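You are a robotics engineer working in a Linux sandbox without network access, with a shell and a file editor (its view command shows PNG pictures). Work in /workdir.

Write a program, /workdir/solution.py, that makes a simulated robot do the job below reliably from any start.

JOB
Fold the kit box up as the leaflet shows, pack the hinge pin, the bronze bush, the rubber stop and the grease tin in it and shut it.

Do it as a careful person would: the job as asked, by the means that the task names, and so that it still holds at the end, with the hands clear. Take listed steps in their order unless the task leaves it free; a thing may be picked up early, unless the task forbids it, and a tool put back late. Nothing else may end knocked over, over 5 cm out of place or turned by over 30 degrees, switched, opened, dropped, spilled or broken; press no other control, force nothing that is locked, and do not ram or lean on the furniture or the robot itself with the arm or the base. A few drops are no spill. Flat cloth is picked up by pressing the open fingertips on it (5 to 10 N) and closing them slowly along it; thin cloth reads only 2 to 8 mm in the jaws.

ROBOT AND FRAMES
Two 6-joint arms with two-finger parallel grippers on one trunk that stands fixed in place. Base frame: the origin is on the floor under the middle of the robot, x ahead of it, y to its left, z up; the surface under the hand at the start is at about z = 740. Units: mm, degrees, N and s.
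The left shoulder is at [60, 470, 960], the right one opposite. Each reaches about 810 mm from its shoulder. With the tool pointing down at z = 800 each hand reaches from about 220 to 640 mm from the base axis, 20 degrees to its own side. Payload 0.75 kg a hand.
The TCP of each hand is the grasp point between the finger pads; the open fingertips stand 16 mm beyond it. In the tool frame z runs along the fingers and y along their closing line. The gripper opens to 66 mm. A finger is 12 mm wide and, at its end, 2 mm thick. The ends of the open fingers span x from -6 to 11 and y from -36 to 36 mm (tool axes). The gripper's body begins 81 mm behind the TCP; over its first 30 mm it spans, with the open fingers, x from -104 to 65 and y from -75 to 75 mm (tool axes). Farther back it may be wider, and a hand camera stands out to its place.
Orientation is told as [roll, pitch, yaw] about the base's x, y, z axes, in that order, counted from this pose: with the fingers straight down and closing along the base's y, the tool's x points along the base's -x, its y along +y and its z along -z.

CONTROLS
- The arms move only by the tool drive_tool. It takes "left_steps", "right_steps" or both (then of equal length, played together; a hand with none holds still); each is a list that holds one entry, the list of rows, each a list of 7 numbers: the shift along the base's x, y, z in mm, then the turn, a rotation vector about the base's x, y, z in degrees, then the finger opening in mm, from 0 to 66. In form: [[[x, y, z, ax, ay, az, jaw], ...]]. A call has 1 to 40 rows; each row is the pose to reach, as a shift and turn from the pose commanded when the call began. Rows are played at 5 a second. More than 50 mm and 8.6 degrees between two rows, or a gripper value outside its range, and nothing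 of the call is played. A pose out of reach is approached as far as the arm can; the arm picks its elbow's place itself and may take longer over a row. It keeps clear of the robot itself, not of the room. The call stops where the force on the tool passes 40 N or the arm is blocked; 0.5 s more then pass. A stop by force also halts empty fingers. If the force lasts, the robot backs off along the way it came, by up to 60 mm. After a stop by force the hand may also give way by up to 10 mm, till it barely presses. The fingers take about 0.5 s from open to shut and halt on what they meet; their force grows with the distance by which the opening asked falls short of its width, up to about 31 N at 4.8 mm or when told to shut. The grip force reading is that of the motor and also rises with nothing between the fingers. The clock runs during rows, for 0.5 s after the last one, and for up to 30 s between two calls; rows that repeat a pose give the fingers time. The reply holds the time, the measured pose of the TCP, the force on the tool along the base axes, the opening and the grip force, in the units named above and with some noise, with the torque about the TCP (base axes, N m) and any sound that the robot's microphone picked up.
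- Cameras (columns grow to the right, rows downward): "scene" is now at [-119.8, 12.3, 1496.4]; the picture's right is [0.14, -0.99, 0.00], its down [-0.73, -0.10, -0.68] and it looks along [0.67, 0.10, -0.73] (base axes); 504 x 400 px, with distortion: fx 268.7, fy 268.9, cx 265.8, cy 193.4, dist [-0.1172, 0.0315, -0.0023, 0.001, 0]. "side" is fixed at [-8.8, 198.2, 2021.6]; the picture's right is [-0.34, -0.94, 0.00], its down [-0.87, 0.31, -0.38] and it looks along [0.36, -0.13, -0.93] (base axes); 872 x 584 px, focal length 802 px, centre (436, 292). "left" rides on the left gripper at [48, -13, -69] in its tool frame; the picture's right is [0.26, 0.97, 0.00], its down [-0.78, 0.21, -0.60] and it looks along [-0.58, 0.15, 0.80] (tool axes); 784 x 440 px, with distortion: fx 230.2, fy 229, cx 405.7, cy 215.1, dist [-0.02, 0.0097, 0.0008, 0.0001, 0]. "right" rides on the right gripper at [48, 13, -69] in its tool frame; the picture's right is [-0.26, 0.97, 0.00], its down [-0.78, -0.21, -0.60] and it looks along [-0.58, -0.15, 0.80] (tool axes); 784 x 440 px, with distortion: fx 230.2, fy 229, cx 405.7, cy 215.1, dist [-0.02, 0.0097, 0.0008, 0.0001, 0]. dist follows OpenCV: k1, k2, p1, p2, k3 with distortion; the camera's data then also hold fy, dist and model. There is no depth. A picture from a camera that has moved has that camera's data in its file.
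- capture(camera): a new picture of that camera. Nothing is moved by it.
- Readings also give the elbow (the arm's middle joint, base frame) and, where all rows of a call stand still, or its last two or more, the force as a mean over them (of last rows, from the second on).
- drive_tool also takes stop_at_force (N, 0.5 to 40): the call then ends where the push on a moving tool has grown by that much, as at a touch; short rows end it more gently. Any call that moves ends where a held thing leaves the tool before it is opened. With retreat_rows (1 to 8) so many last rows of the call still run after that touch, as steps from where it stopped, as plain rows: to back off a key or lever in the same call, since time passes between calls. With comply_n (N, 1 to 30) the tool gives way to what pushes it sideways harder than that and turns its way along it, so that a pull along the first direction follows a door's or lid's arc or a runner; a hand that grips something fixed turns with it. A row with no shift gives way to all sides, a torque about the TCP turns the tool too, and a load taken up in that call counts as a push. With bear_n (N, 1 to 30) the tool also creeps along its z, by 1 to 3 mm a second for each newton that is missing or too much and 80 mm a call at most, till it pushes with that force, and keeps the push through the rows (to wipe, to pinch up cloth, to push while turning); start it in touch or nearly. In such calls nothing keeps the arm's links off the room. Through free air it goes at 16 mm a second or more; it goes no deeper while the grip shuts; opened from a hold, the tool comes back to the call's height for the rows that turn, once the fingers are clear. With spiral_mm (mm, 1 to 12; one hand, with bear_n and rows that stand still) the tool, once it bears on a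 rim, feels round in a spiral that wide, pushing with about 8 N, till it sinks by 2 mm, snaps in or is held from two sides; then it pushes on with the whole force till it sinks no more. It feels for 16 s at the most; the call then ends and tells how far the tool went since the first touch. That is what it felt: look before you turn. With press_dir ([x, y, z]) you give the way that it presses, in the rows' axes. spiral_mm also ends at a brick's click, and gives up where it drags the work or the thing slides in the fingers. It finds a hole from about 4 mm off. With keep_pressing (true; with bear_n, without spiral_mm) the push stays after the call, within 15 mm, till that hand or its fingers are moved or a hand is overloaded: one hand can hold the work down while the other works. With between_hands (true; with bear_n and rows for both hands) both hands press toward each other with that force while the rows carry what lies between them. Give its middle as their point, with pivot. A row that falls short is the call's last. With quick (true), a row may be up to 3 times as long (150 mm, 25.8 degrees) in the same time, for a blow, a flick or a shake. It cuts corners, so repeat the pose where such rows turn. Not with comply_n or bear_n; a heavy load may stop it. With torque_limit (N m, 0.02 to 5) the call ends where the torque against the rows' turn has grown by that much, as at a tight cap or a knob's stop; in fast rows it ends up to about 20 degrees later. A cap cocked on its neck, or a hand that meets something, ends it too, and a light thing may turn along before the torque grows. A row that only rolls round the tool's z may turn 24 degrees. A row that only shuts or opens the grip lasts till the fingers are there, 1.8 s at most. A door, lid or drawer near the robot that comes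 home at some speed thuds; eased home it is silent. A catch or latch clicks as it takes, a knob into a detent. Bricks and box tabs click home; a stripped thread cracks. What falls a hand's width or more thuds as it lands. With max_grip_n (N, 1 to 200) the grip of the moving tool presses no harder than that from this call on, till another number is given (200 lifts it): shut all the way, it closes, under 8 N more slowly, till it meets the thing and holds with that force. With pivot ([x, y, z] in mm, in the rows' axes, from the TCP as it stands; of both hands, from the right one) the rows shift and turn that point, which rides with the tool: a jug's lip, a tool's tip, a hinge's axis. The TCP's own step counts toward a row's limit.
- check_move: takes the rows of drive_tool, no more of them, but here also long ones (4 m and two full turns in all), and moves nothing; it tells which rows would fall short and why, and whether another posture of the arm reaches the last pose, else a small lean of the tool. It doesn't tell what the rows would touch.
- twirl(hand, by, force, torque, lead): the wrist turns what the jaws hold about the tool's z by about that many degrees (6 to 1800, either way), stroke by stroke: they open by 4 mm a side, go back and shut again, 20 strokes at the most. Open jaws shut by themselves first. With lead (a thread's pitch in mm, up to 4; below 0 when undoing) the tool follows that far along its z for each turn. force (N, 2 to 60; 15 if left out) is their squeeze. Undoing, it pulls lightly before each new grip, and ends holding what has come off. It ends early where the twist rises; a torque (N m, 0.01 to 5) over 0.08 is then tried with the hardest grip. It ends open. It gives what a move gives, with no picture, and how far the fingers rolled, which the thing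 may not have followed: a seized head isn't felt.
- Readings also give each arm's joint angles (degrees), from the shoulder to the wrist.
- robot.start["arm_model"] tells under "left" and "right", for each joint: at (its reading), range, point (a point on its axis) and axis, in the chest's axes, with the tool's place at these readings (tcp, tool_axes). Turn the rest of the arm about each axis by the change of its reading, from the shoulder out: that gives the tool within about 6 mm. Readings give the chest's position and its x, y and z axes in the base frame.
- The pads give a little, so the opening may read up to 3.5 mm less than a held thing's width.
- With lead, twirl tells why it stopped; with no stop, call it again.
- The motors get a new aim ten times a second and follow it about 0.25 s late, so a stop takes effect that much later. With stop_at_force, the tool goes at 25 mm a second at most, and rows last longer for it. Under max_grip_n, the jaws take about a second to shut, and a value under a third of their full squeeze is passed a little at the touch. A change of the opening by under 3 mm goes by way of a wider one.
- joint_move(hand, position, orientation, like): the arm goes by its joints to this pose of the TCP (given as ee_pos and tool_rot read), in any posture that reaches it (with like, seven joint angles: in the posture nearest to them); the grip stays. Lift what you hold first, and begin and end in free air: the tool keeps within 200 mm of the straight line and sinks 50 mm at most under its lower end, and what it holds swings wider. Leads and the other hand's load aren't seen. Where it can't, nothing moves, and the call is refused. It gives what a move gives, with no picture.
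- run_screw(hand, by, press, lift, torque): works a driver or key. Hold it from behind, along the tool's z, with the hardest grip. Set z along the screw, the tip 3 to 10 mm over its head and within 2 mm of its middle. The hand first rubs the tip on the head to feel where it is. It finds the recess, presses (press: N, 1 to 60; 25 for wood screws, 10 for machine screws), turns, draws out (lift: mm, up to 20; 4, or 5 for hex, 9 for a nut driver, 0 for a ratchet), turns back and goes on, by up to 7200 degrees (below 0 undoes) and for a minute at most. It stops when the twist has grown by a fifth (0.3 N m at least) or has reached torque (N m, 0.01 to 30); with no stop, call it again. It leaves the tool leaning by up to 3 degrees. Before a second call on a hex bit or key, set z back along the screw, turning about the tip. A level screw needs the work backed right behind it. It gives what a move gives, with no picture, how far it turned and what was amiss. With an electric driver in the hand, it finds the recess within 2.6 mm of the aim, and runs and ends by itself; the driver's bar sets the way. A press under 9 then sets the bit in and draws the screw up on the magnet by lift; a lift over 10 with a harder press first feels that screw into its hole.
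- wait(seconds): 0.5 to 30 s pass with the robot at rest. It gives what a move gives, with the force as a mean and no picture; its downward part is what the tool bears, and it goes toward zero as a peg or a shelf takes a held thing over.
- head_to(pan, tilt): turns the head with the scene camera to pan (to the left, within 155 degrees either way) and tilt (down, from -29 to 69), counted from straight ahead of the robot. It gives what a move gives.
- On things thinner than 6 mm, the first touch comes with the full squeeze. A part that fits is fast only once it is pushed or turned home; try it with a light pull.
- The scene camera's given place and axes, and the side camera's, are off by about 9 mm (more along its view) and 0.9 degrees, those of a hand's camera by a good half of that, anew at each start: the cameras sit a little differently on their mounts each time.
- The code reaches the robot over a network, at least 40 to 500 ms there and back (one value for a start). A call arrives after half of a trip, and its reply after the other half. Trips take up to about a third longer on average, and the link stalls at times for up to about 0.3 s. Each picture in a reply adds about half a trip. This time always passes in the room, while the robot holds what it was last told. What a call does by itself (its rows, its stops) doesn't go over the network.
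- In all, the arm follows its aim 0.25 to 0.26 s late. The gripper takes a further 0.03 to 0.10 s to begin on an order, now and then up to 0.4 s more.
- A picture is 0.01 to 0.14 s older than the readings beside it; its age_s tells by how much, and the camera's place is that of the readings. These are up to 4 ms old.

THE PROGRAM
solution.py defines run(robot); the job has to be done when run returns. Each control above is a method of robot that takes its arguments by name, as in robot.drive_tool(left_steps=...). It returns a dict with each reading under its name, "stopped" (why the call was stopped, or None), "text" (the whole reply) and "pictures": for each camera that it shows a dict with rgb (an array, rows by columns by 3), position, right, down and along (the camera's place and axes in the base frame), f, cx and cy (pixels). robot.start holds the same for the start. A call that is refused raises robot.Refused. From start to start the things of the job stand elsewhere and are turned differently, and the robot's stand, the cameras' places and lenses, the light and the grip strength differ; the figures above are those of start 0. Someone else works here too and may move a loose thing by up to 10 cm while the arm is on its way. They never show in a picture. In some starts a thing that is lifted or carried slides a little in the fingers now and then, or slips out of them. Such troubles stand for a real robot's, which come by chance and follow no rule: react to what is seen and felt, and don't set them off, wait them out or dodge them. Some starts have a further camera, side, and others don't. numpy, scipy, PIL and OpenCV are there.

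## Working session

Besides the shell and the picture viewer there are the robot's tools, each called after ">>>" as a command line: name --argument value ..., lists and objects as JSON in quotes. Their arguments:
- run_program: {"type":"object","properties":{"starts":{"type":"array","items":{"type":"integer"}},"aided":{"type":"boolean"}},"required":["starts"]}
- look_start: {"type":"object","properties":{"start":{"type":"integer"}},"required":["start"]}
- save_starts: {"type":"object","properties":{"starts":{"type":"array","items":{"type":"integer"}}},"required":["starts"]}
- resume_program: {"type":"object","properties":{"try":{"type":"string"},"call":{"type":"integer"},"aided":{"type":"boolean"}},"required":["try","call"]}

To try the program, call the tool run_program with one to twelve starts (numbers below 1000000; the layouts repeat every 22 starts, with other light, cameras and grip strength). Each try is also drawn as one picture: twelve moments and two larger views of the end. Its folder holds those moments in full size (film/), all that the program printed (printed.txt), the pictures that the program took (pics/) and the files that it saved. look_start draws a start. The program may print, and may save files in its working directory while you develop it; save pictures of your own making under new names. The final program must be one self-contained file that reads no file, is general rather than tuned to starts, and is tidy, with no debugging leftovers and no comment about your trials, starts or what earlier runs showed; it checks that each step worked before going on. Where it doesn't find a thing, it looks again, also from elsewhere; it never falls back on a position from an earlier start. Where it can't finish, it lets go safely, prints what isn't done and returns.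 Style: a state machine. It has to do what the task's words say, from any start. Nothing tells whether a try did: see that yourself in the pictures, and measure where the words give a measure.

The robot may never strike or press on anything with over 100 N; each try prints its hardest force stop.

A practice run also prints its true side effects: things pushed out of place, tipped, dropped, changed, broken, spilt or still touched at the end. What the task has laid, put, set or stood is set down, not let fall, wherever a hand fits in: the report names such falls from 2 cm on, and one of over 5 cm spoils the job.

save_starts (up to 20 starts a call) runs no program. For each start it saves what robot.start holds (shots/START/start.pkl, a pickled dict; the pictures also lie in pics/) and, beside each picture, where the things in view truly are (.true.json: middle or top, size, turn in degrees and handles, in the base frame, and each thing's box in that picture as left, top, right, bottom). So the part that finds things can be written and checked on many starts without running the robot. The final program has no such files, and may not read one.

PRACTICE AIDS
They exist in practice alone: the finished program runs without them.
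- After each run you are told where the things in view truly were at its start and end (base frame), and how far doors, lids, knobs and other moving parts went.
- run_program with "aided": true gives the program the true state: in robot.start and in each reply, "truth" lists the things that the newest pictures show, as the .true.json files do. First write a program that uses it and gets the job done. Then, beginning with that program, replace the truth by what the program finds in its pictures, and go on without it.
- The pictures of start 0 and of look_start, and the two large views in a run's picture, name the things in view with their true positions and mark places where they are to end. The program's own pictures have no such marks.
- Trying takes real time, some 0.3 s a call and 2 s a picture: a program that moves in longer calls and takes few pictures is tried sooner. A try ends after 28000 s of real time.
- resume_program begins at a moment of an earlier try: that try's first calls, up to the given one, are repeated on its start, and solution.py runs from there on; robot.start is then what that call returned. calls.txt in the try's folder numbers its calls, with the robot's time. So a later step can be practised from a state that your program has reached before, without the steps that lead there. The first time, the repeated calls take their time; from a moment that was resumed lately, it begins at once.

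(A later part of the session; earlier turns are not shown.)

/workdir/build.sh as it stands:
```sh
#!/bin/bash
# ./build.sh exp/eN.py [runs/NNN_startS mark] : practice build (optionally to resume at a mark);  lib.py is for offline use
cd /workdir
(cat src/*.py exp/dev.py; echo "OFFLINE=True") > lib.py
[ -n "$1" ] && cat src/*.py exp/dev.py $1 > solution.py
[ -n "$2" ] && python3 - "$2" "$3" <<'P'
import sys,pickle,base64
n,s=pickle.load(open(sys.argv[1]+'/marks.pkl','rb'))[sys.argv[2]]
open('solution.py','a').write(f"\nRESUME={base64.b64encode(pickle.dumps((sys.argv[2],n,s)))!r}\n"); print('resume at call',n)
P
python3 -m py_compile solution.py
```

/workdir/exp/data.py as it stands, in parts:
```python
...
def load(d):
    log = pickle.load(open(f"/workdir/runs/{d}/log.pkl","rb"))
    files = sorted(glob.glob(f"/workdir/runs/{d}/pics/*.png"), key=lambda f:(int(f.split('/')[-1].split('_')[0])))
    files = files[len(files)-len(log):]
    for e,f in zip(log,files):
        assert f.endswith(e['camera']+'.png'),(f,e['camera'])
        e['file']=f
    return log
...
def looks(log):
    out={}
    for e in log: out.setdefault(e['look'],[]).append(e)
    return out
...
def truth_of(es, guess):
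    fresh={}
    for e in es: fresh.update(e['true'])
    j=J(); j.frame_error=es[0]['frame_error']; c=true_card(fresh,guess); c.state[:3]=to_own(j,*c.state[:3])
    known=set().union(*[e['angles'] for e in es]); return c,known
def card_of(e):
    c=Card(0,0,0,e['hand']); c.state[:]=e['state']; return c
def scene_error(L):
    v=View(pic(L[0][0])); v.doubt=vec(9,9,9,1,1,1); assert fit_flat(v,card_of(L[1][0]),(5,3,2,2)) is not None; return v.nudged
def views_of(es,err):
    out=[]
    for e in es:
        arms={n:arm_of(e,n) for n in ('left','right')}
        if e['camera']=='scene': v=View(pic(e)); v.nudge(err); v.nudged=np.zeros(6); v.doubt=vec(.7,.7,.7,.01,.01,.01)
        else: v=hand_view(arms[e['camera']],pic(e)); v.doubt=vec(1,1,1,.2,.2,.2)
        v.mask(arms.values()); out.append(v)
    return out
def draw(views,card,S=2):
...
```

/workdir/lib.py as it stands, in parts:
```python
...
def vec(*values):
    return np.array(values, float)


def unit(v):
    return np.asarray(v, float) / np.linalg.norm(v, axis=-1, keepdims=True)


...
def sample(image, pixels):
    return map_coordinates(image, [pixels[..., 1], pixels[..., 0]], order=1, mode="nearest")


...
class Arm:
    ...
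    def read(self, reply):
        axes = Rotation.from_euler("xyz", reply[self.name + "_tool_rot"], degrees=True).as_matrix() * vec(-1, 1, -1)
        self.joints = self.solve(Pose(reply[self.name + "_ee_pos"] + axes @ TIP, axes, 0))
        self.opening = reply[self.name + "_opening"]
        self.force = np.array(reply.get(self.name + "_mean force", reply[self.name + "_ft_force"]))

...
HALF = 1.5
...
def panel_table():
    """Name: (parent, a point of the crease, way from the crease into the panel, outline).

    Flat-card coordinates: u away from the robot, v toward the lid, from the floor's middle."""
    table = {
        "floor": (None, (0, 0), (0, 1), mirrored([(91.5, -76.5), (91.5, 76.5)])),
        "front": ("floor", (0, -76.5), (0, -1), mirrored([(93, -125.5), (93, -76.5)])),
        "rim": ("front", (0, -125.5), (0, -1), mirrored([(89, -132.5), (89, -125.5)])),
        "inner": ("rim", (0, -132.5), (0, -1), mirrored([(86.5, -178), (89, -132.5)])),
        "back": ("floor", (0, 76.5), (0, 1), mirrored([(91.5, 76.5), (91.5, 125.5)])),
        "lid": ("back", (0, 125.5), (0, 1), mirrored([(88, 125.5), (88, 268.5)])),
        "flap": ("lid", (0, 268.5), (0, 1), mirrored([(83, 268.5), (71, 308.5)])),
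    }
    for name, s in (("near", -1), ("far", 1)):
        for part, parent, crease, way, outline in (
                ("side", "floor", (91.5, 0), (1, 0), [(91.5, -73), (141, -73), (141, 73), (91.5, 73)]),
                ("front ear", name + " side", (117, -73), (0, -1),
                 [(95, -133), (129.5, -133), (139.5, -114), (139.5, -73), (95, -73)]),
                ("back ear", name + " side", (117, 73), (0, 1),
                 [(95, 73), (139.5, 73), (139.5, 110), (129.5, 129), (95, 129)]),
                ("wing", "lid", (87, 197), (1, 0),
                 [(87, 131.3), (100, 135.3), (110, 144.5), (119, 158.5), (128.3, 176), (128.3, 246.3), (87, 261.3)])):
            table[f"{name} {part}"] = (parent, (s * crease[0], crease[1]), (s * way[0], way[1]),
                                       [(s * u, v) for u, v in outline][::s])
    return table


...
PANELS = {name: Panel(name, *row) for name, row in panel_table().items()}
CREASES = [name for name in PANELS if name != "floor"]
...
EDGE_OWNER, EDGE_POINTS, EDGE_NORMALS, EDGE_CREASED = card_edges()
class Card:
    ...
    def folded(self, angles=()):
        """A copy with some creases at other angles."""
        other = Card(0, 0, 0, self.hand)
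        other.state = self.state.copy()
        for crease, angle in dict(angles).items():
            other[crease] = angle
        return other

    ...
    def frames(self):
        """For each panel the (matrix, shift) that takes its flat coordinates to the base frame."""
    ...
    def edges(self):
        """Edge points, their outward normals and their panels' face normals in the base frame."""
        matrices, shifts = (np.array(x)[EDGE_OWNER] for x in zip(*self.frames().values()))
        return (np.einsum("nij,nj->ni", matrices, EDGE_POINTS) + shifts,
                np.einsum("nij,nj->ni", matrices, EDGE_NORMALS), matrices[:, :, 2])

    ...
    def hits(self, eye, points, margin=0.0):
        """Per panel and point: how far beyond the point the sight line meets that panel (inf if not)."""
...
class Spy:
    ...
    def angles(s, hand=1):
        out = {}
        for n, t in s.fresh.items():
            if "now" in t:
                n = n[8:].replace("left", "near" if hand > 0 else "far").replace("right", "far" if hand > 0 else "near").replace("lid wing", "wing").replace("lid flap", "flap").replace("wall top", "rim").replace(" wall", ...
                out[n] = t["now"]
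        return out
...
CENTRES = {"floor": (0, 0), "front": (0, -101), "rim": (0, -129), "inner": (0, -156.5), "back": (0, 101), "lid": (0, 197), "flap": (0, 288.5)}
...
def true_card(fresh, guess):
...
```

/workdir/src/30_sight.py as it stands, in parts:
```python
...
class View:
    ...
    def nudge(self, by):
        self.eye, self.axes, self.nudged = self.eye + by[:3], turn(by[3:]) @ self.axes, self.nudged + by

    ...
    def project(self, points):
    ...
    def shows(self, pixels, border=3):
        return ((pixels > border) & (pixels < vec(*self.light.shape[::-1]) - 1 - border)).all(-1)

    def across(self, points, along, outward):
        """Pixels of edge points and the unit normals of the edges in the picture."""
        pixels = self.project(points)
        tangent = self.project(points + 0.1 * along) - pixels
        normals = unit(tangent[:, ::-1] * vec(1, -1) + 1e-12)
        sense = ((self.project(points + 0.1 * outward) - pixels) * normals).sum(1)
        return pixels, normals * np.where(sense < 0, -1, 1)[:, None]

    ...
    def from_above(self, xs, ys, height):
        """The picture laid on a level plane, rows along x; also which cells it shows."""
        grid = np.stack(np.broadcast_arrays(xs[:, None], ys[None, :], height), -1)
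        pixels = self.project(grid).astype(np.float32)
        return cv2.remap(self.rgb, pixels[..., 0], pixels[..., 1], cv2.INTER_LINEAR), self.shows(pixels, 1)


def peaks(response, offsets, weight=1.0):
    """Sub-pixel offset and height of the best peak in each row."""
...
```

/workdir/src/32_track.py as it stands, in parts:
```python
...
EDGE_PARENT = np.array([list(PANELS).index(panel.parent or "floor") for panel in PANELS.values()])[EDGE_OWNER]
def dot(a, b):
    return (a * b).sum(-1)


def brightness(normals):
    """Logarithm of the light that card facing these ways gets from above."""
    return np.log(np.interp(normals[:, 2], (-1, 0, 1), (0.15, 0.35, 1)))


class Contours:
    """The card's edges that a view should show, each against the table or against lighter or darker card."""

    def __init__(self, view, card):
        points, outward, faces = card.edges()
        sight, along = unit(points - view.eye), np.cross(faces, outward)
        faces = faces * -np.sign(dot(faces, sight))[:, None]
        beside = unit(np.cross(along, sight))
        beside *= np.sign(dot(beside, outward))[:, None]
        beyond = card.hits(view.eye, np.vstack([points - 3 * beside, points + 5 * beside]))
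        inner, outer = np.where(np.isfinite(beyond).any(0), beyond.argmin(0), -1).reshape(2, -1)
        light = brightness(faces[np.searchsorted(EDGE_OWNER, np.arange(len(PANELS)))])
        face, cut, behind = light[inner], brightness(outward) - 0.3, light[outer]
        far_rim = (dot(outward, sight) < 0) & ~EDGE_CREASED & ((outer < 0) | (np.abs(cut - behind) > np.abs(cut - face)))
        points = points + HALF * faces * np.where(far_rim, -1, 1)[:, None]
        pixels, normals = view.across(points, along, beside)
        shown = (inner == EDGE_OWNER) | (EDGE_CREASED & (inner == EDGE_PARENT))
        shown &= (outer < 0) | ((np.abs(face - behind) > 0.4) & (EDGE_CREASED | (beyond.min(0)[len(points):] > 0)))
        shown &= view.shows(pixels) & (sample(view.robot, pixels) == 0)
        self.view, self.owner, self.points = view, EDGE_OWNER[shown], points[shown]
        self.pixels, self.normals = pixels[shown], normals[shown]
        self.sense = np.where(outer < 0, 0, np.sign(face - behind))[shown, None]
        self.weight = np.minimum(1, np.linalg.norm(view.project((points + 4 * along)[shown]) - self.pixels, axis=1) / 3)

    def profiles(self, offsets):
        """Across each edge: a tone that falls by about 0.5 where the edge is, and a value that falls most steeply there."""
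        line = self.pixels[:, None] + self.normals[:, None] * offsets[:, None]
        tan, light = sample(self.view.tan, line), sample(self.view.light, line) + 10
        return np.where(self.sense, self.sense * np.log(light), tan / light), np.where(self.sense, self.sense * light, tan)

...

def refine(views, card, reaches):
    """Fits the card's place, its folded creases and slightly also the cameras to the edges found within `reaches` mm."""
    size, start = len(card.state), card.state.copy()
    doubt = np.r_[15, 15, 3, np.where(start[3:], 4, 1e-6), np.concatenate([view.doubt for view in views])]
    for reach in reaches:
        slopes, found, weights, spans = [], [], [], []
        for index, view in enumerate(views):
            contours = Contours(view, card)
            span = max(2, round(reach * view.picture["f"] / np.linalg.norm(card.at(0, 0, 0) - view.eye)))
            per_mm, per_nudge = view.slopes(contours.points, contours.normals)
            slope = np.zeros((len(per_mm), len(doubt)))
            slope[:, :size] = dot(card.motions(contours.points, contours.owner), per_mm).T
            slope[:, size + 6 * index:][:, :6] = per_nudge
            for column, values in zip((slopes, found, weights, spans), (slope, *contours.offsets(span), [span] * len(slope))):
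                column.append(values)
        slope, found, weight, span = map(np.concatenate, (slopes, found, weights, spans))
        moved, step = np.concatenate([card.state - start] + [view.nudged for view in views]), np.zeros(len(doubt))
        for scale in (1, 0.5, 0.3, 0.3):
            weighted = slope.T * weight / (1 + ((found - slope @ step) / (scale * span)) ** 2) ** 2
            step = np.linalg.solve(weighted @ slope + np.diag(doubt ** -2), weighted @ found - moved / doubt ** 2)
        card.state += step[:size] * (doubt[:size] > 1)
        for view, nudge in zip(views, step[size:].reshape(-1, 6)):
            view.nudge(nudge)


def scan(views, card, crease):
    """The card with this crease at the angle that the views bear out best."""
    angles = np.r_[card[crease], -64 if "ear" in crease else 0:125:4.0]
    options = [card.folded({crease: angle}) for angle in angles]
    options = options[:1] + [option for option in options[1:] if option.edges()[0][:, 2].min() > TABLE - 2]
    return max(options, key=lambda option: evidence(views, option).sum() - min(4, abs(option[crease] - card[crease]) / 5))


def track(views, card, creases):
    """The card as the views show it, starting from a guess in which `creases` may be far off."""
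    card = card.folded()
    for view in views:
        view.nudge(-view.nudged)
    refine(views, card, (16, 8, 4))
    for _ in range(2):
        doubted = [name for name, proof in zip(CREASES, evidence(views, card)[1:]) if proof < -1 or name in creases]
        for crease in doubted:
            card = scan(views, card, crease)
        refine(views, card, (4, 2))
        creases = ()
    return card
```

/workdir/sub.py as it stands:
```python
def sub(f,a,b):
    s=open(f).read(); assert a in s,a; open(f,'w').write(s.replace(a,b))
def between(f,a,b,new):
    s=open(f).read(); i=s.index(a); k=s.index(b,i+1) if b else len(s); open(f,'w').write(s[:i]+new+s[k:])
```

View /workdir/pics/m.png

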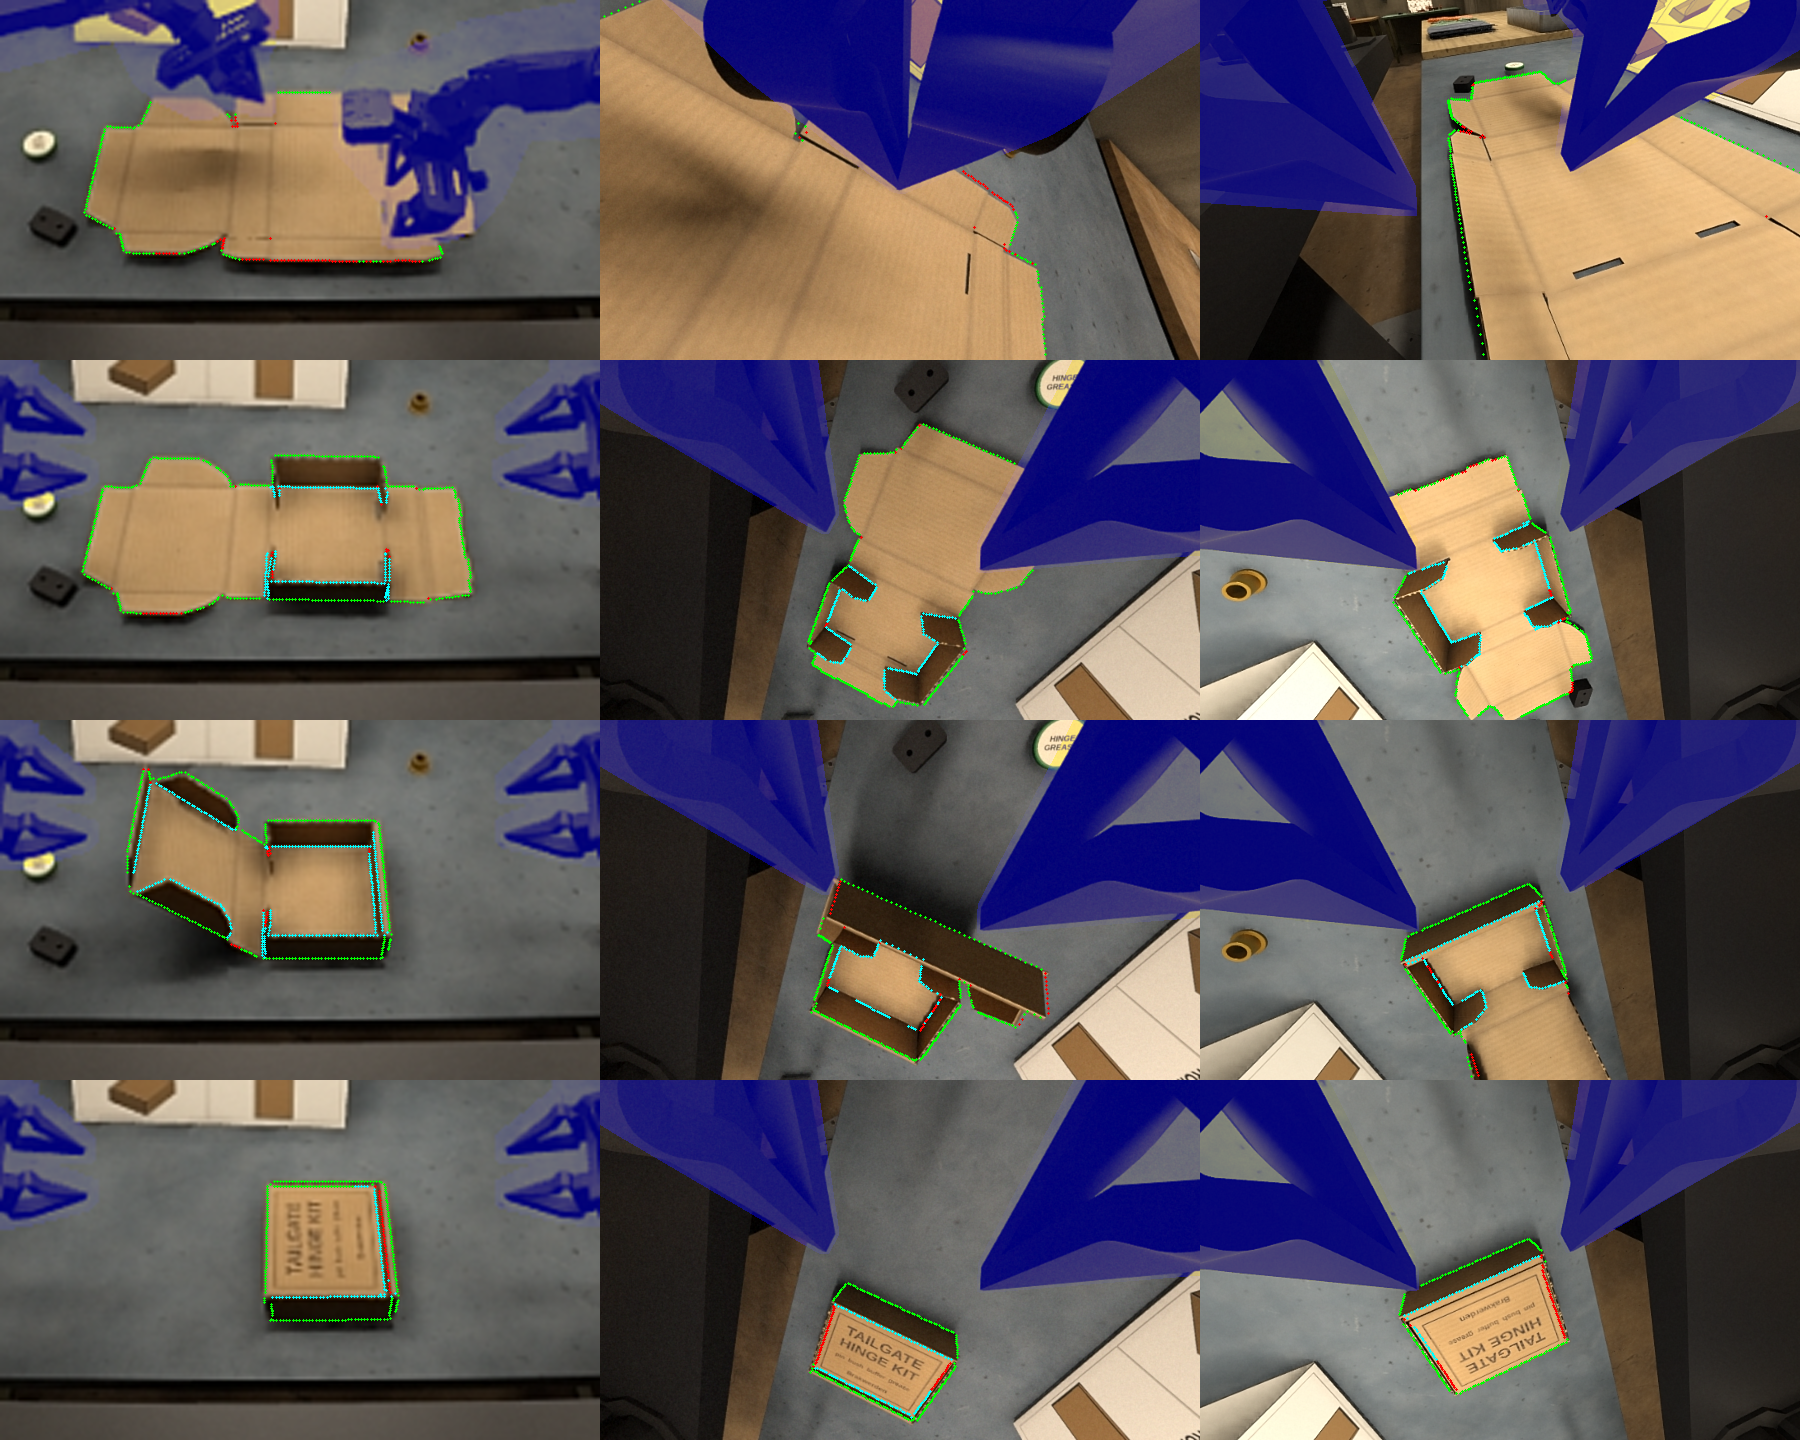

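```bash
cd /workdir && python3 - <<'E'
from sub import *
f='/workdir/src/32_track.py'
s=open(f).read()
a=s.index('    def profiles(self'); b=s.index('def refine(')
s=s[:a]+'''    def profiles(self, offsets, apart):
        """Across each edge: the contrast between samples `apart` places apart, and a value that falls at the edge."""
        line = self.pixels[:, None] + self.normals[:, None] * offsets[:, None]
        tan, light = sample(self.view.tan, line), sample(self.view.light, line) + 10
        inside, outside = light[:, :-apart], light[:, apart:]
        against_table = tan[:, :-apart] / inside - tan[:, apart:] / np.maximum(inside, outside)
        return np.where(self.sense, self.sense * np.log(inside / outside), against_table), np.where(self.sense, self.sense * light, tan)

    def support(self):
        """From 0 to 1, how plainly the picture shows each edge."""
        return np.clip(self.profiles(vec(-2.5, -1.2, 2.5, 1.2), 2)[0] / vec(0.4, 0.3), 0, 1).mean(1)

    def offsets(self, reach):
        """Pixels from each edge to where the picture has it, and the weight of that find."""
        offsets = np.arange(-reach - 2, reach + 2.1, 0.5)
        contrast, value = self.profiles(offsets, 8)
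        found, strength = peaks(value[:, 3:-5] - value[:, 5:-3], offsets[4:-4], (contrast > 0.2) / (1 + (offsets[4:-4] / reach) ** 2))
        return found, self.weight * (strength > 2)


def evidence(views, card, expected=0.45):
    """For each panel, by how much the support for its edges exceeds what is `expected`."""
    total = np.zeros(len(PANELS))
    for view in views:
        contours = Contours(view, card)
        total += np.bincount(contours.owner, contours.weight * (contours.support() - expected), len(PANELS))
    return total


'''+s[b:]
a=s.index('def track(')
s=s[:a]+'''def track(views, guess):
    """The card as the views show it, starting from a guess, and the evidence for that."""
    card = guess.folded()
    for view in views:
        view.nudge(-view.nudged)
    refine(views, card, (16, 8, 4, 2))
    for _ in range(2):
        fitted = card.state
        for index, crease in enumerate(CREASES, 1):
            if evidence(views, card, 0.7)[index] < -2:
                card = scan(views, card, crease)
        if (card.state == fitted).all():
            break
        refine(views, card, (4, 2))
    return card, evidence(views, card).sum()
'''
open(f,'w').write(s)
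E
./build.sh; cd exp; cat > t2.py <<'E'
from data import *
def expect(tag,i):
    t=tag[:-1]; nf={'ne':'near','fa':'far'}.get(t[:2])
    if t=='frwalo': return [{}, dict(front=42,rim=4,inner=29), dict(front=22,rim=52,inner=20), dict(front=90,rim=81,inner=98)][i]
    if t=='lish': return [{}, dict(back=90,lid=65), dict(back=89,lid=91,flap=88)][i]
    if i>=0: return {}
    if t[2:]=='silo': return {nf+' side':22}
    if t[2:]=='wilo': return {nf+' wing':22}
    if t=='inlo': return dict(inner=10)
    if t=='fllo': return dict(flap=22)
    if t[2:]=='siup': return {nf+' side':84,nf+' front ear':-30,nf+' back ear':-30}
    if t[2:]=='baea': return {nf+' back ear':96}
    if t[2:]=='frea': return {nf+' front ear':87}
    if t[2:]=='wiin': return {nf+' wing':97}
    if t=='bawaup': return dict(back=44,lid=.1,flap=52)
    return {}
for d in sys.argv[1:]:
    L=looks(load(d)); err=scene_error(L); card=card_of(L[1][0]); P=[]; print('###',d)
    for k in sorted(L)[1:]:
        es=L[k]; tag=es[0]['tag'] or 'xx'
        if es[0]['camera']!='scene': continue
        same=[q for q in L if L[q][0]['tag']==es[0]['tag']]; ex=expect(tag,-1 if k==same[-1] else same.index(k))
        tr,known=truth_of(es,card); vs=views_of(es,err); t=time.time()
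        if np.abs(tr.state[:3]-card.state[:3]).max()>14: card.state[:3]=es[0]['state'][:3]
        R=[track(vs,g) for g in [card]+([card.folded(ex)] if ex else [])]
        card=max(R,key=lambda r:r[1])[0]; P.append(card.state[:3]-tr.state[:3])
        bad=' '.join(f"{n}:{card[n]:.0f}/{tr[n]:.0f}" for n in sorted(known) if abs(card[n]-tr[n])>2.5)
        if bad or np.abs(P[-1]).max()>1.5: print(k,tag,P[-1],[round(r[1]) for r in R],f"{time.time()-t:.1f}s",bad)
    print(np.mean(P,0),np.std(P,0))
E
python3 t2.py 050_start32
```

```text
### 050_start32
12 inlo0 [ 1.2 -1.   0.1] [89] 0.1s far side:19/23
13 inlo0 [-0.3 -0.5 -0.1] [277, 307] 0.4s inner:11/8
14 fawilo0 [-1.2  1.   0.2] [169] 0.1s inner:11/8
15 fawilo0 [-0.4 -0.6 -0.1] [298, 310] 0.4s inner:12/8
16 fawilo1 [-1.3  1.   0.1] [166] 0.1s far wing:13/10 inner:12/8
17 fawilo1 [-0.3 -0.4 -0. ] [312, 312] 0.4s inner:11/8
18 newilo0 [-1.  -0.5 -0.3] [168] 0.1s inner:12/8
19 newilo0 [-0.3 -0.3 -0. ] [299, 314] 0.4s inner:11/8
20 fllo0 [-1.8  0.7 -0. ] [87] 0.1s inner:12/8
21 fllo0 [-0.6 -0.9  0. ] [280, 312] 0.4s inner:12/8
26 fasiup0 [-1.1 -0.2 -0. ] [188] 0.2s near side:85/83 near wing:26/23
28 fasiup1 [-0.2 -0.4  0.2] [215] 0.6s near wing:27/23
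30 nebaea0 [-0.7 -0.7 -0.1] [237] 0.2s inner:12/8 near wing:26/23
32 nebaea1 [ 0.  -0.5  0. ] [251] 0.2s far side:76/73 inner:12/8
34 fabaea0 [-0.7  0.9  0.3] [251] 0.2s inner:11/8
36 fabaea1 [-0.7  0.4  0.2] [252] 0.2s inner:11/8
39 nefrea0 [-0.3 -0.5  0.1] [444, 444] 1.2s far wing:24/27
42 frwalo0 [-1.1 -1.   0.2] [256] 0.2s inner:11/8
44 frwalo0 [ 0.2 -0.4  0.1] [100, 153] 2.4s inner:29/20
45 frwalo0 [-0.3  1.   0.1] [395, 386] 1.4s far front ear:86/90 inner:115/98 rim:53/81
46 newiin0 [-3.9 -1.  -0.5] [258] 0.2s rim:55/81
47 newiin0 [0.2 0.3 0. ] [399, 384] 1.0s far front ear:86/90 inner:113/98 near wing:105/98 rim:51/81
48 fawiin0 [-1.8  0.5  0. ] [260] 1.4s far back ear:95/98 far side:87/90 rim:57/81
49 fawiin0 [-0.2  0.3 -0. ] [370, 373] 0.9s far front ear:87/90 inner:111/98 rim:53/81
50 bawaup0 [-0.4 -0.3  0.1] [221] 0.7s far front ear:87/90 inner:120/98 near back ear:93/96 rim:58/81
51 bawaup0 [-0.8 -0.1  0.1] [347, 349] 1.7s far front ear:87/90 inner:114/98 rim:53/81
53 hipipa0 [-0.6 -0.2  0.1] [346] 0.2s far front ear:87/90 inner:113/98 rim:51/81
55 brbupa0 [-0.6 -0.1  0.1] [349] 0.2s far front ear:87/90 inner:112/98 rim:51/81
57 brbupa1 [-0.7 -0.1  0.1] [353] 0.2s far front ear:87/90 inner:112/98 rim:52/81
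59 rustpa0 [-0.6 -0.2  0.1] [348] 0.2s far front ear:87/90 inner:112/98 rim:52/81
61 grtipa0 [-0.7 -0.1  0.1] [346] 0.2s far front ear:87/90 inner:112/98 rim:52/81
62 lish0 [-1.1  1.7  0.2] [193] 0.3s far front ear:87/90 inner:116/98 lid:4/0 near wing:95/98 rim:56/81
63 lish0 [ 0.6 -0.   0.2] [16, 40] 3.3s back:94/91 far front ear:87/90 flap:67/52 front:87/90 inner:116/98 lid:60/63 near back ear:94/98 rim:55/81
64 lish0 [ 1.6  1.4 -0.2] [168, 262] 3.1s far front ear:87/90 flap:90/86 inner:115/98 near wing:65/97 rim:50/81
65 end0 [ 0.8 -0.2 -0.3] [52] 0.1s far front ear:87/90 flap:90/86 inner:115/98 near wing:67/97 rim:50/81
[-0.3 -0.1  0. ] [0.8 0.6 0.1]
```

```bash
cd /workdir/exp && python3 - <<'E'
from data import *
L=looks(load("050_start32")); err=scene_error(L)
for k in (1,13,47):
    c,known=truth_of(L[k],card_of(L[k][0])); fresh={}
    for e in L[k]: fresh.update(e['true'])
    c0=true_card(fresh,c); f=c0.frames(); print(k,[ (n,c0[n]) for n in ('front','rim','inner')])
    for n,t in fresh.items():
        if 'now' in t or n=='kit box':
            m=n[8:].replace("left","near").replace("right","far").replace("lid wing","wing").replace("lid flap","flap").replace("wall top","rim").replace(" wall","") or "floor"
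            if k!=13: print(m,((t['centre']-f[m][1])@f[m][0]-vec(*CENTRES[m],0)),t.get('size') if k==1 else '',end='; ')
    print()
rows=[]
for k in (13,47,46):
    c,known=truth_of(L[k],card_of(L[k][0])); vs=views_of(L[k],err); im=draw(vs,c,3)
    rows.append(np.hstack([im[380:1080,2300:3200],im[200:900,3900:4800]]) if k!=46 else draw(vs,c,1))
cv2.imwrite('/workdir/pics/m.png',np.vstack(rows))
E
```

```text
1 [('front', np.float64(-0.0)), ('rim', np.float64(-0.0)), ('inner', np.float64(-0.0))]
floor [-0.3  0.  -0.5] [183.0, 153.0, 3.0]; inner [-0.1 -0.3 -0.5] None; rim [-0.   0.4 -0.5] None; flap [-0.2  0.1 -0.5] None; front [ 0.2 -0.5 -0.5] None; lid [ 0.3  0.2 -0.5] None; far front ear [-0.4  0.5 -0.5] None; near wing [-0.6 -0.8 -0.5] None; near front ear [-0.   0.5 -0.5] None; far wing [ 0.5  0.  -0.5] None; far side [ 0.1  0.1 -0.5] None; 
13 [('front', np.float64(-0.0)), ('rim', np.float64(1.0)), ('inner', np.float64(8.3))]

47 [('front', np.float64(89.5)), ('rim', np.float64(81.0)), ('inner', np.float64(98.1))]
floor [-0.3 -0.4  0.5] ; flap [0.2 0.1 0.8] ; rim [ 0.1 -0.1  0.1] ; near wing [-0.9 -0.9  0.2] ; front [ 0.1 -0.  -0.7] ; lid [-0.3  0.6 -0.3] ; near front ear [ 0.6  1.  -0.5] ; inner [ 0.1 -0.7 -0. ] ; far front ear [-0.5  0.4 -0.9] ; far wing [ 0.8 -0.9  0.2] ; back [0.2 0.6 0.5] ; 
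```

View /workdir/pics/m.png

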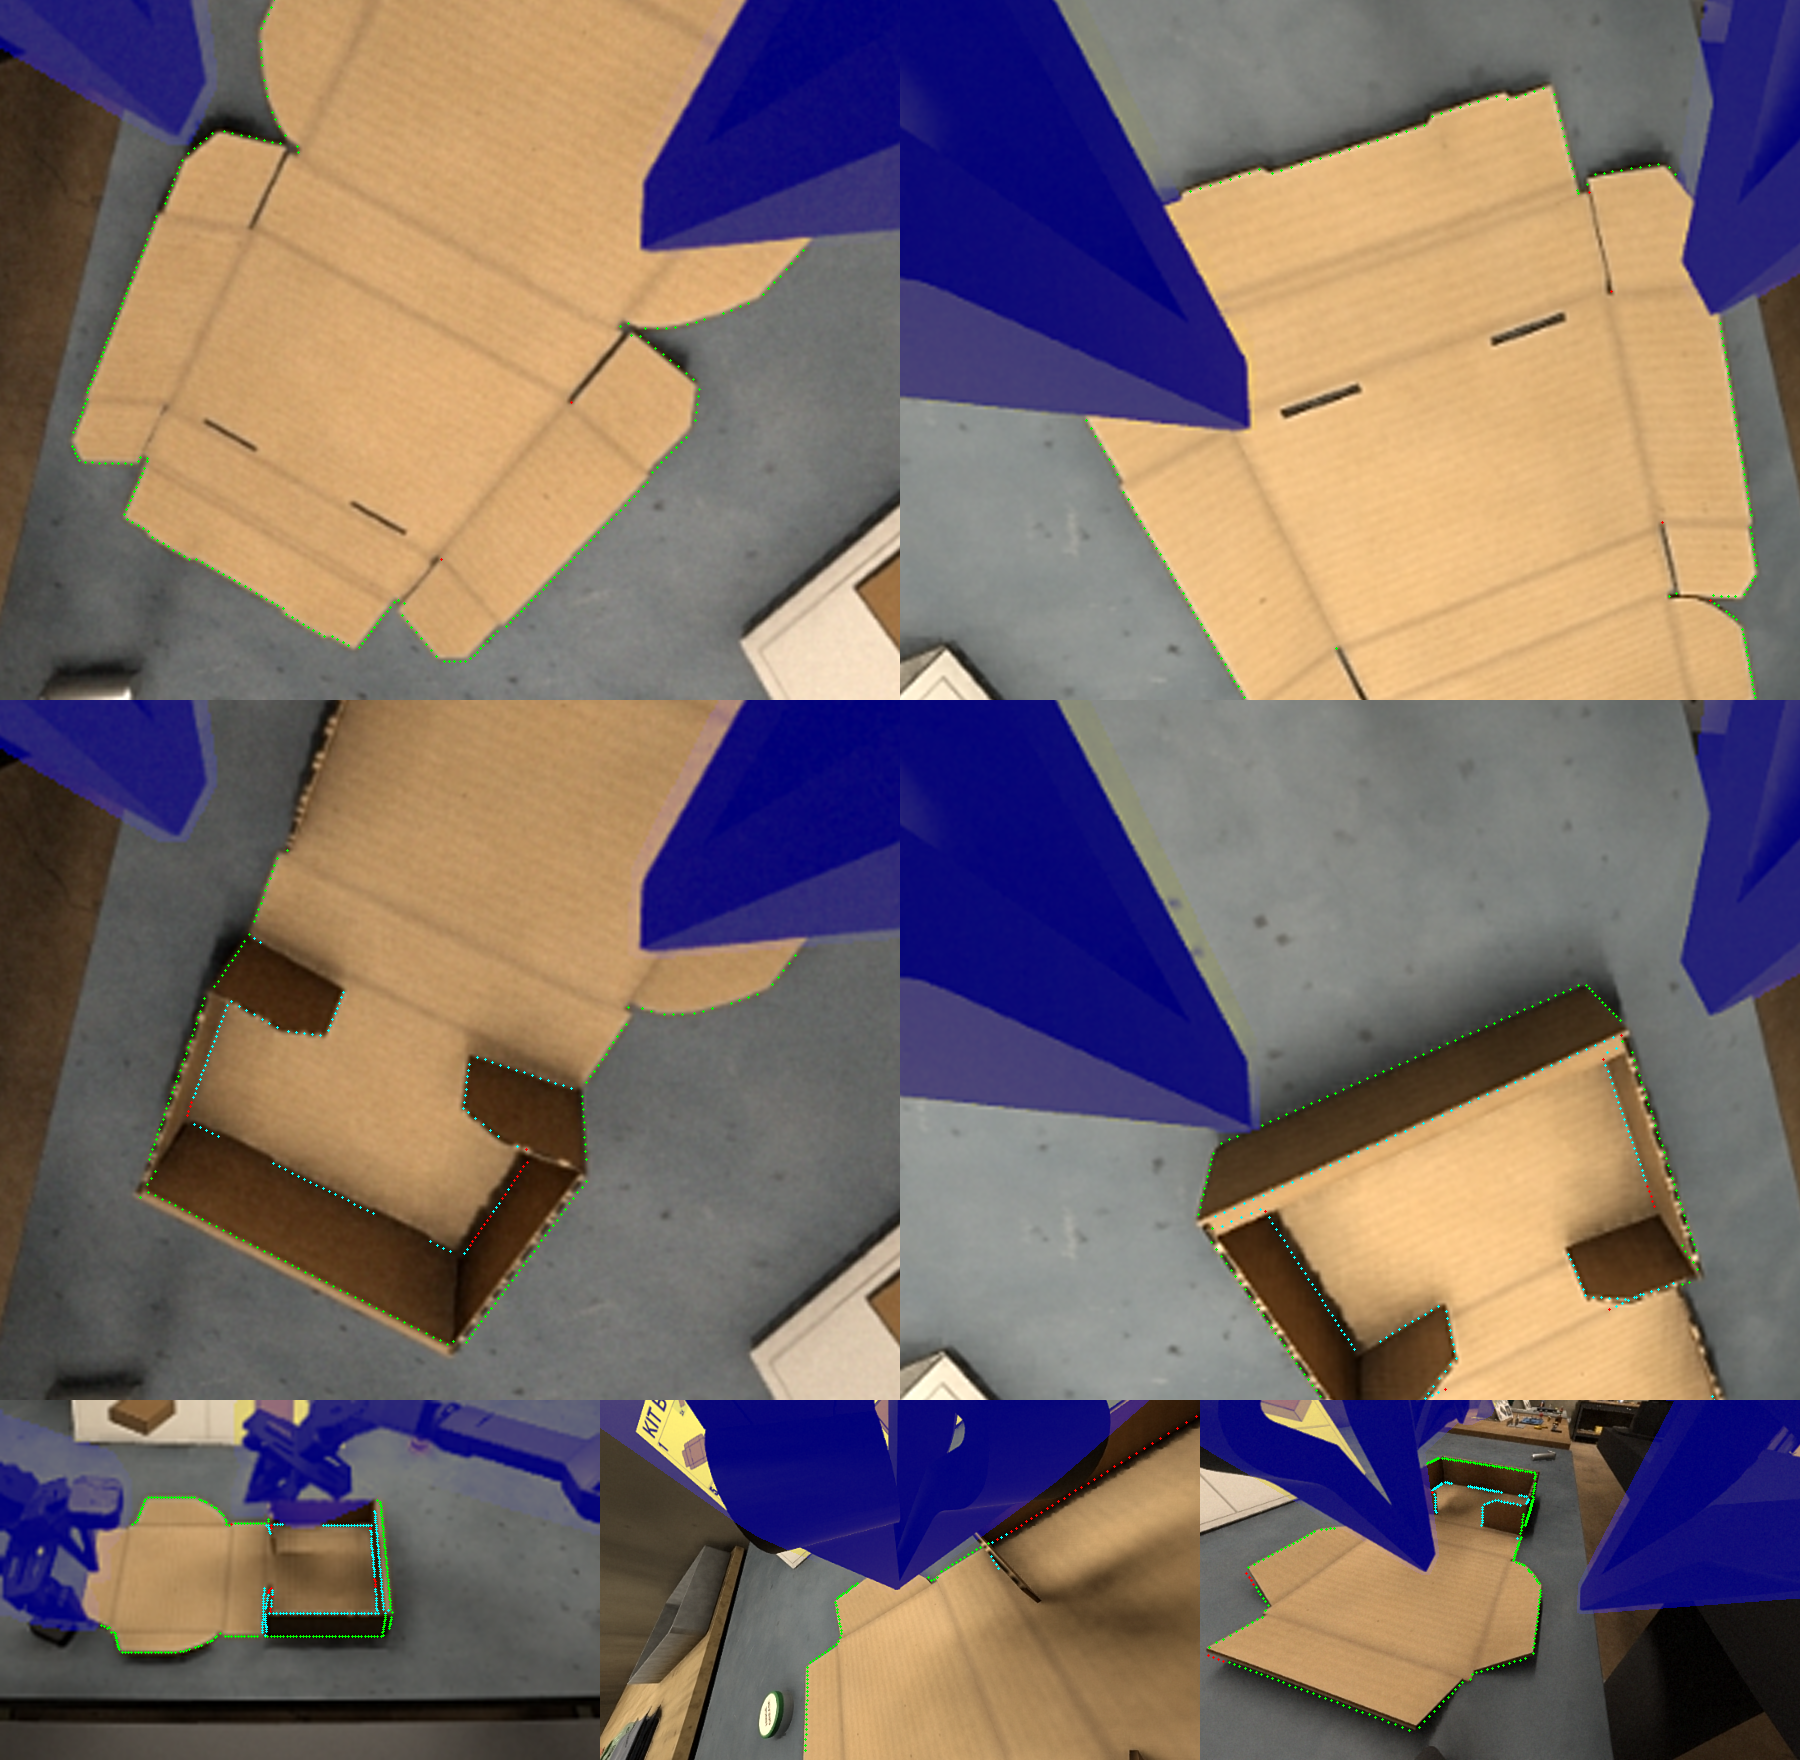

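```bash
cd /workdir && python3 - <<'E'
f='/workdir/src/32_track.py'
s=open(f).read()
a=s.index('    def __init__(self, view, card):'); b=s.index('    def profiles(self')
s=s[:a]+'''    def __init__(self, view, card):
        points, outward, faces = card.edges()
        sight, along = unit(points - view.eye), np.cross(faces, outward)
        inside_seen = dot(faces, sight) < 0
        faces = (faces * np.where(inside_seen, 1, -1)[:, None])[np.searchsorted(EDGE_OWNER, np.arange(len(PANELS)))]
        beside = unit(np.cross(along, sight))
        beside *= np.sign(dot(beside, outward))[:, None]
        beyond = card.hits(view.eye, np.vstack([points + by * beside for by in (-3, 1, 5)]))
        inner, close, outer = np.where(np.isfinite(beyond).any(0), beyond.argmin(0), -1).reshape(3, -1)
        face, cut, behind = brightness(faces[inner]), brightness(outward) - 0.3, brightness(faces[outer])
        far_rim = (dot(outward, sight) < 0) & ((outer < 0) | (np.abs(cut - behind) > np.abs(cut - face)))
        ridge = EDGE_CREASED & (outer == EDGE_PARENT)
        points = points + HALF * np.select([ridge[:, None], EDGE_CREASED[:, None], far_rim[:, None]],
                                           [faces[inner] + faces[outer], 1.3 * beside, -faces[inner]], faces[inner])
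        pixels, normals = view.across(points, along, beside)
        shown = ((inner == EDGE_OWNER) | (EDGE_CREASED & (inner == EDGE_PARENT))) & (close == outer)
        shown &= (outer < 0) | ((np.abs(face - behind) > 0.4) & np.where(ridge, ~inside_seen, beyond.min(0)[-len(points):] > 0))
        shown &= view.shows(pixels) & (sample(view.robot, pixels) == 0)
        self.view, self.owner, self.points = view, EDGE_OWNER[shown], points[shown]
        self.pixels, self.normals = pixels[shown], normals[shown]
        self.sense = np.where(outer < 0, 0, np.sign(face - behind))[shown, None]
        shadowed = (outer >= 0) & (outward[:, 2] < -0.7)
        spacing = np.linalg.norm(view.project(points + 4 * along) - pixels, axis=1)
        self.weight = (np.minimum(1, spacing / 3) * np.where(shadowed, 0.3, 1))[shown]

'''+s[b:]
open(f,'w').write(s)
E
./build.sh; cd exp; python3 t2.py 050_start32 050_start0 050_start5 050_start21
```

```text
### 050_start32
12 inlo0 [ 1.2 -1.   0.1] [89] 0.2s far side:19/23
13 inlo0 [-0.3 -0.5 -0.1] [277, 307] 0.5s inner:11/8
14 fawilo0 [-1.2  1.   0.2] [169] 0.2s inner:11/8
15 fawilo0 [-0.4 -0.6 -0.1] [298, 310] 0.5s inner:12/8
16 fawilo1 [-1.3  1.   0.1] [166] 0.2s far wing:13/10 inner:12/8
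17 fawilo1 [-0.3 -0.4 -0. ] [312, 312] 0.5s inner:11/8
18 newilo0 [-1.  -0.5 -0.3] [168] 0.2s inner:12/8
19 newilo0 [-0.3 -0.3 -0. ] [299, 314] 0.5s inner:11/8
20 fllo0 [-1.8  0.7 -0. ] [87] 0.2s inner:12/8
21 fllo0 [-0.6 -0.9  0. ] [280, 312] 0.5s inner:12/8
26 fasiup0 [-1.2 -0.1 -0. ] [179] 0.2s near side:85/83
28 fasiup1 [-1.1 -0.3  0. ] [180] 0.2s near side:85/83 near wing:26/23
30 nebaea0 [-0.8 -0.8 -0.1] [217] 0.3s inner:12/8 near wing:26/23
32 nebaea1 [-0.  -0.6  0. ] [222] 0.2s inner:12/8
34 fabaea0 [-0.8  0.7  0.4] [224] 0.2s inner:11/8
36 fabaea1 [-0.8  0.1  0.3] [221] 0.2s inner:11/8
42 frwalo0 [-1.1 -1.1  0.2] [212] 0.2s inner:11/8
43 frwalo0 [ 0.3  0.2 -0. ] [97, 137] 1.8s near back ear:99/97
44 frwalo0 [0.3 0.2 0.1] [85, 105] 2.9s near back ear:99/97 rim:55/58
45 frwalo0 [-0.   1.   0.1] [334, 310] 1.5s far front ear:86/90 inner:116/98 near front ear:87/90 rim:58/81
46 newiin0 [-1.2 -0.2 -0. ] [199] 0.2s far back ear:102/98 rim:60/81
47 newiin0 [0.3 0.5 0. ] [335, 314] 1.1s far front ear:86/90 inner:112/98 near front ear:87/90 near wing:105/98 rim:62/81
48 fawiin0 [-2.   0.6 -0.1] [197] 0.2s rim:65/81
49 fawiin0 [ 0.1  0.5 -0. ] [304, 306] 1.1s far front ear:86/90 inner:112/98 near front ear:87/90 rim:66/81
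50 bawaup0 [-0.5 -0.4  0.1] [185] 0.6s far front ear:86/90 inner:112/98 near front ear:87/90 rim:66/81
51 bawaup0 [-0.7  0.6  0.1] [310, 297] 2.0s far front ear:86/90 inner:108/98 near front ear:87/90 near wing:100/98 rim:65/81
53 hipipa0 [-0.8  0.3  0.1] [295] 0.3s far front ear:86/90 inner:108/98 near front ear:87/90 rim:66/81
55 brbupa0 [-0.6  0.4  0.1] [296] 0.3s far front ear:86/90 inner:107/98 near front ear:87/90 rim:66/81
57 brbupa1 [-0.8  0.4  0.1] [299] 0.3s far front ear:86/90 inner:106/98 near front ear:87/90 rim:66/81
59 rustpa0 [-0.6  0.4  0.1] [290] 0.2s far front ear:86/90 inner:105/98 near front ear:87/90 rim:66/81
61 grtipa0 [-0.8  0.5  0.1] [287] 0.2s far front ear:86/90 inner:105/98 near front ear:87/90 rim:66/81
62 lish0 [-0.6  1.3  0.3] [140] 0.2s far front ear:86/90 inner:105/98 near front ear:87/90 near wing:94/98 rim:67/81
63 lish0 [-0.5  0.4  0.2] [21, 51] 3.0s far front ear:86/90 inner:105/98 near front ear:87/90 rim:67/81
64 lish0 [-0.4  1.7 -0.2] [83, 242] 4.2s far front ear:86/90 inner:105/98 near front ear:87/90 near wing:95/97 rim:68/81
65 end0 [ 0.6  1.1 -0.4] [35] 0.2s far front ear:86/90 inner:105/98 near front ear:87/90 near wing:95/97 rim:68/81
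[-0.4 -0.   0. ] [0.6 0.6 0.1]
### 050_start0
21 inlo1 [-0.7 -0.3  0. ] [298, 298] 0.5s inner:12/10
22 fawilo0 [-1.3  0.7 -0. ] [172] 0.2s inner:13/10
23 fawilo0 [-1.1 -0.3 -0. ] [300, 301] 1.2s inner:13/10
24 newilo0 [-1.5  0.1 -0.3] [177] 0.2s inner:13/10
25 newilo0 [-0.8 -0.1  0. ] [285, 305] 0.6s inner:13/10
26 fllo0 [-1.3  0.4 -0. ] [92] 0.2s inner:13/10
27 fllo0 [-1.1 -0.1 -0. ] [305, 305] 1.2s inner:13/10
30 fasiup0 [-0.9  0.4 -0.1] [189] 0.3s near side:85/82 near wing:27/25
32 fasiup1 [-0.7  0.5  0. ] [202] 0.3s near side:85/82 near wing:28/25
36 nebaea1 [-0.9 -0.1 -0.2] [246] 0.3s inner:12/10
[-0.6 -0.1 -0. ] [0.4 0.3 0.1]
### 050_start5
16 inlo0 [0.4 0.9 0.1] [98] 0.2s far side:17/21
18 fawilo0 [-0.5 -1.3  0.2] [174] 0.2s inner:15/12
19 fawilo0 [-0.1  0.4  0.3] [292, 293] 1.1s inner:15/12
20 newilo0 [-0.1 -0.7  0.4] [172] 0.2s inner:14/12
21 newilo0 [-0.5  0.3  0.3] [285, 298] 0.5s inner:14/12
22 fllo0 [-0.6  0.1  0.2] [182] 0.2s inner:14/12
23 fllo0 [-0.5  0.1  0.2] [286] 0.3s inner:15/12 near side:34/31
24 fllo0 [-0.8 -0.6  0.1] [99] 0.2s inner:14/12
25 fllo0 [-0.9  0.7  0.3] [287, 287] 1.1s inner:14/12 near side:34/31
26 nesiup0 [-0.5 -0.2  0. ] [145] 0.2s inner:14/12
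27 nesiup0 [-0.8  0.6  0.2] [347, 347] 2.4s inner:14/12
28 fasiup0 [-0.8 -0.5  0.3] [178] 0.3s inner:15/12
29 fasiup0 [-0.5  0.4  0.3] [371, 370] 2.3s inner:14/12
31 fasiup1 [-0.1  0.5  0.3] [371, 370] 0.5s inner:14/12
32 nebaea0 [0.1 0.4 0.2] [231] 0.2s inner:15/12
33 nebaea0 [-0.1  0.4  0.1] [372, 372] 1.3s far front ear:-28/-25 inner:14/12
34 nebaea1 [-0.2 -0.   0.1] [227] 0.3s far front ear:-28/-25 inner:15/12
35 nebaea1 [-0.3  0.6  0.2] [371, 371] 1.3s inner:15/12
[-0.2  0.1  0.2] [0.3 0.4 0.1]
### 050_start21
14 inlo0 [-0.  -0.6 -0. ] [105] 0.2s far side:16/20
15 inlo0 [0.2 0.3 0.1] [292, 322] 0.5s inner:12/9
16 fawilo0 [-0.2  0.2  0. ] [181] 0.2s inner:12/9
17 fawilo0 [-0.1  0.3  0. ] [321, 322] 1.1s far wing:16/13 inner:13/9
18 newilo0 [-0.2  0.3 -0.1] [181] 0.2s inner:12/9
19 newilo0 [-0.4  0.3 -0. ] [308, 325] 0.5s inner:12/9
20 fllo0 [-0.4  0.2 -0.1] [97] 0.2s inner:12/9
21 fllo0 [-0.3 -0.1  0. ] [296, 319] 0.5s inner:12/9
23 nesiup0 [-0.3  0.3 -0. ] [371, 372] 2.4s inner:12/9
24 fasiup0 [-0.3  0.2 -0.1] [187] 0.2s inner:12/9
25 fasiup0 [-0.2  0.2  0.1] [402, 401] 2.3s inner:12/9
27 fasiup1 [-0.   0.6  0. ] [401, 402] 0.5s inner:12/9
28 nebaea0 [ 0.   0.5 -0.1] [231] 0.2s inner:12/9
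30 nebaea1 [ 0.3 -0.   0.1] [230] 0.2s inner:13/9
32 fabaea0 [-0.2  0.5  0.1] [236] 0.2s inner:13/9
34 fabaea1 [-0.4  0.4  0. ] [231] 0.3s inner:12/9
[-0.1  0.2  0. ] [0.3 0.3 0.1]
```

```bash
cd /workdir/exp && python3 - <<'E'
from data import *
ims=[];hs=[]
for d in ("050_start32","050_start0","050_start5","050_start21","050_start2","050_start16"):
    L=looks(load(d)); err=scene_error(L); v=views_of(L[0][:1],err)[0]
    im,sh=v.from_above(np.arange(850,150,-2.),np.arange(620,-620,-2.),750); ims.append(im[...,::-1])
    for k in L:
        if L[k][0]['camera']!='scene' and len(hs)<9: hs.append(cv2.imread(L[k][0]['file'])[:350,80:700])
cv2.imwrite('/workdir/pics/m.png',np.vstack([np.hstack(x[i:i+3]) for x in (ims,hs) for i in range(0,len(x),3)]))
E
```

```text
[ WARN:0@0.683] global loadsave.cpp:1063 imwrite_ Unsupported depth image for selected encoder is fallbacked to CV_8U.
```

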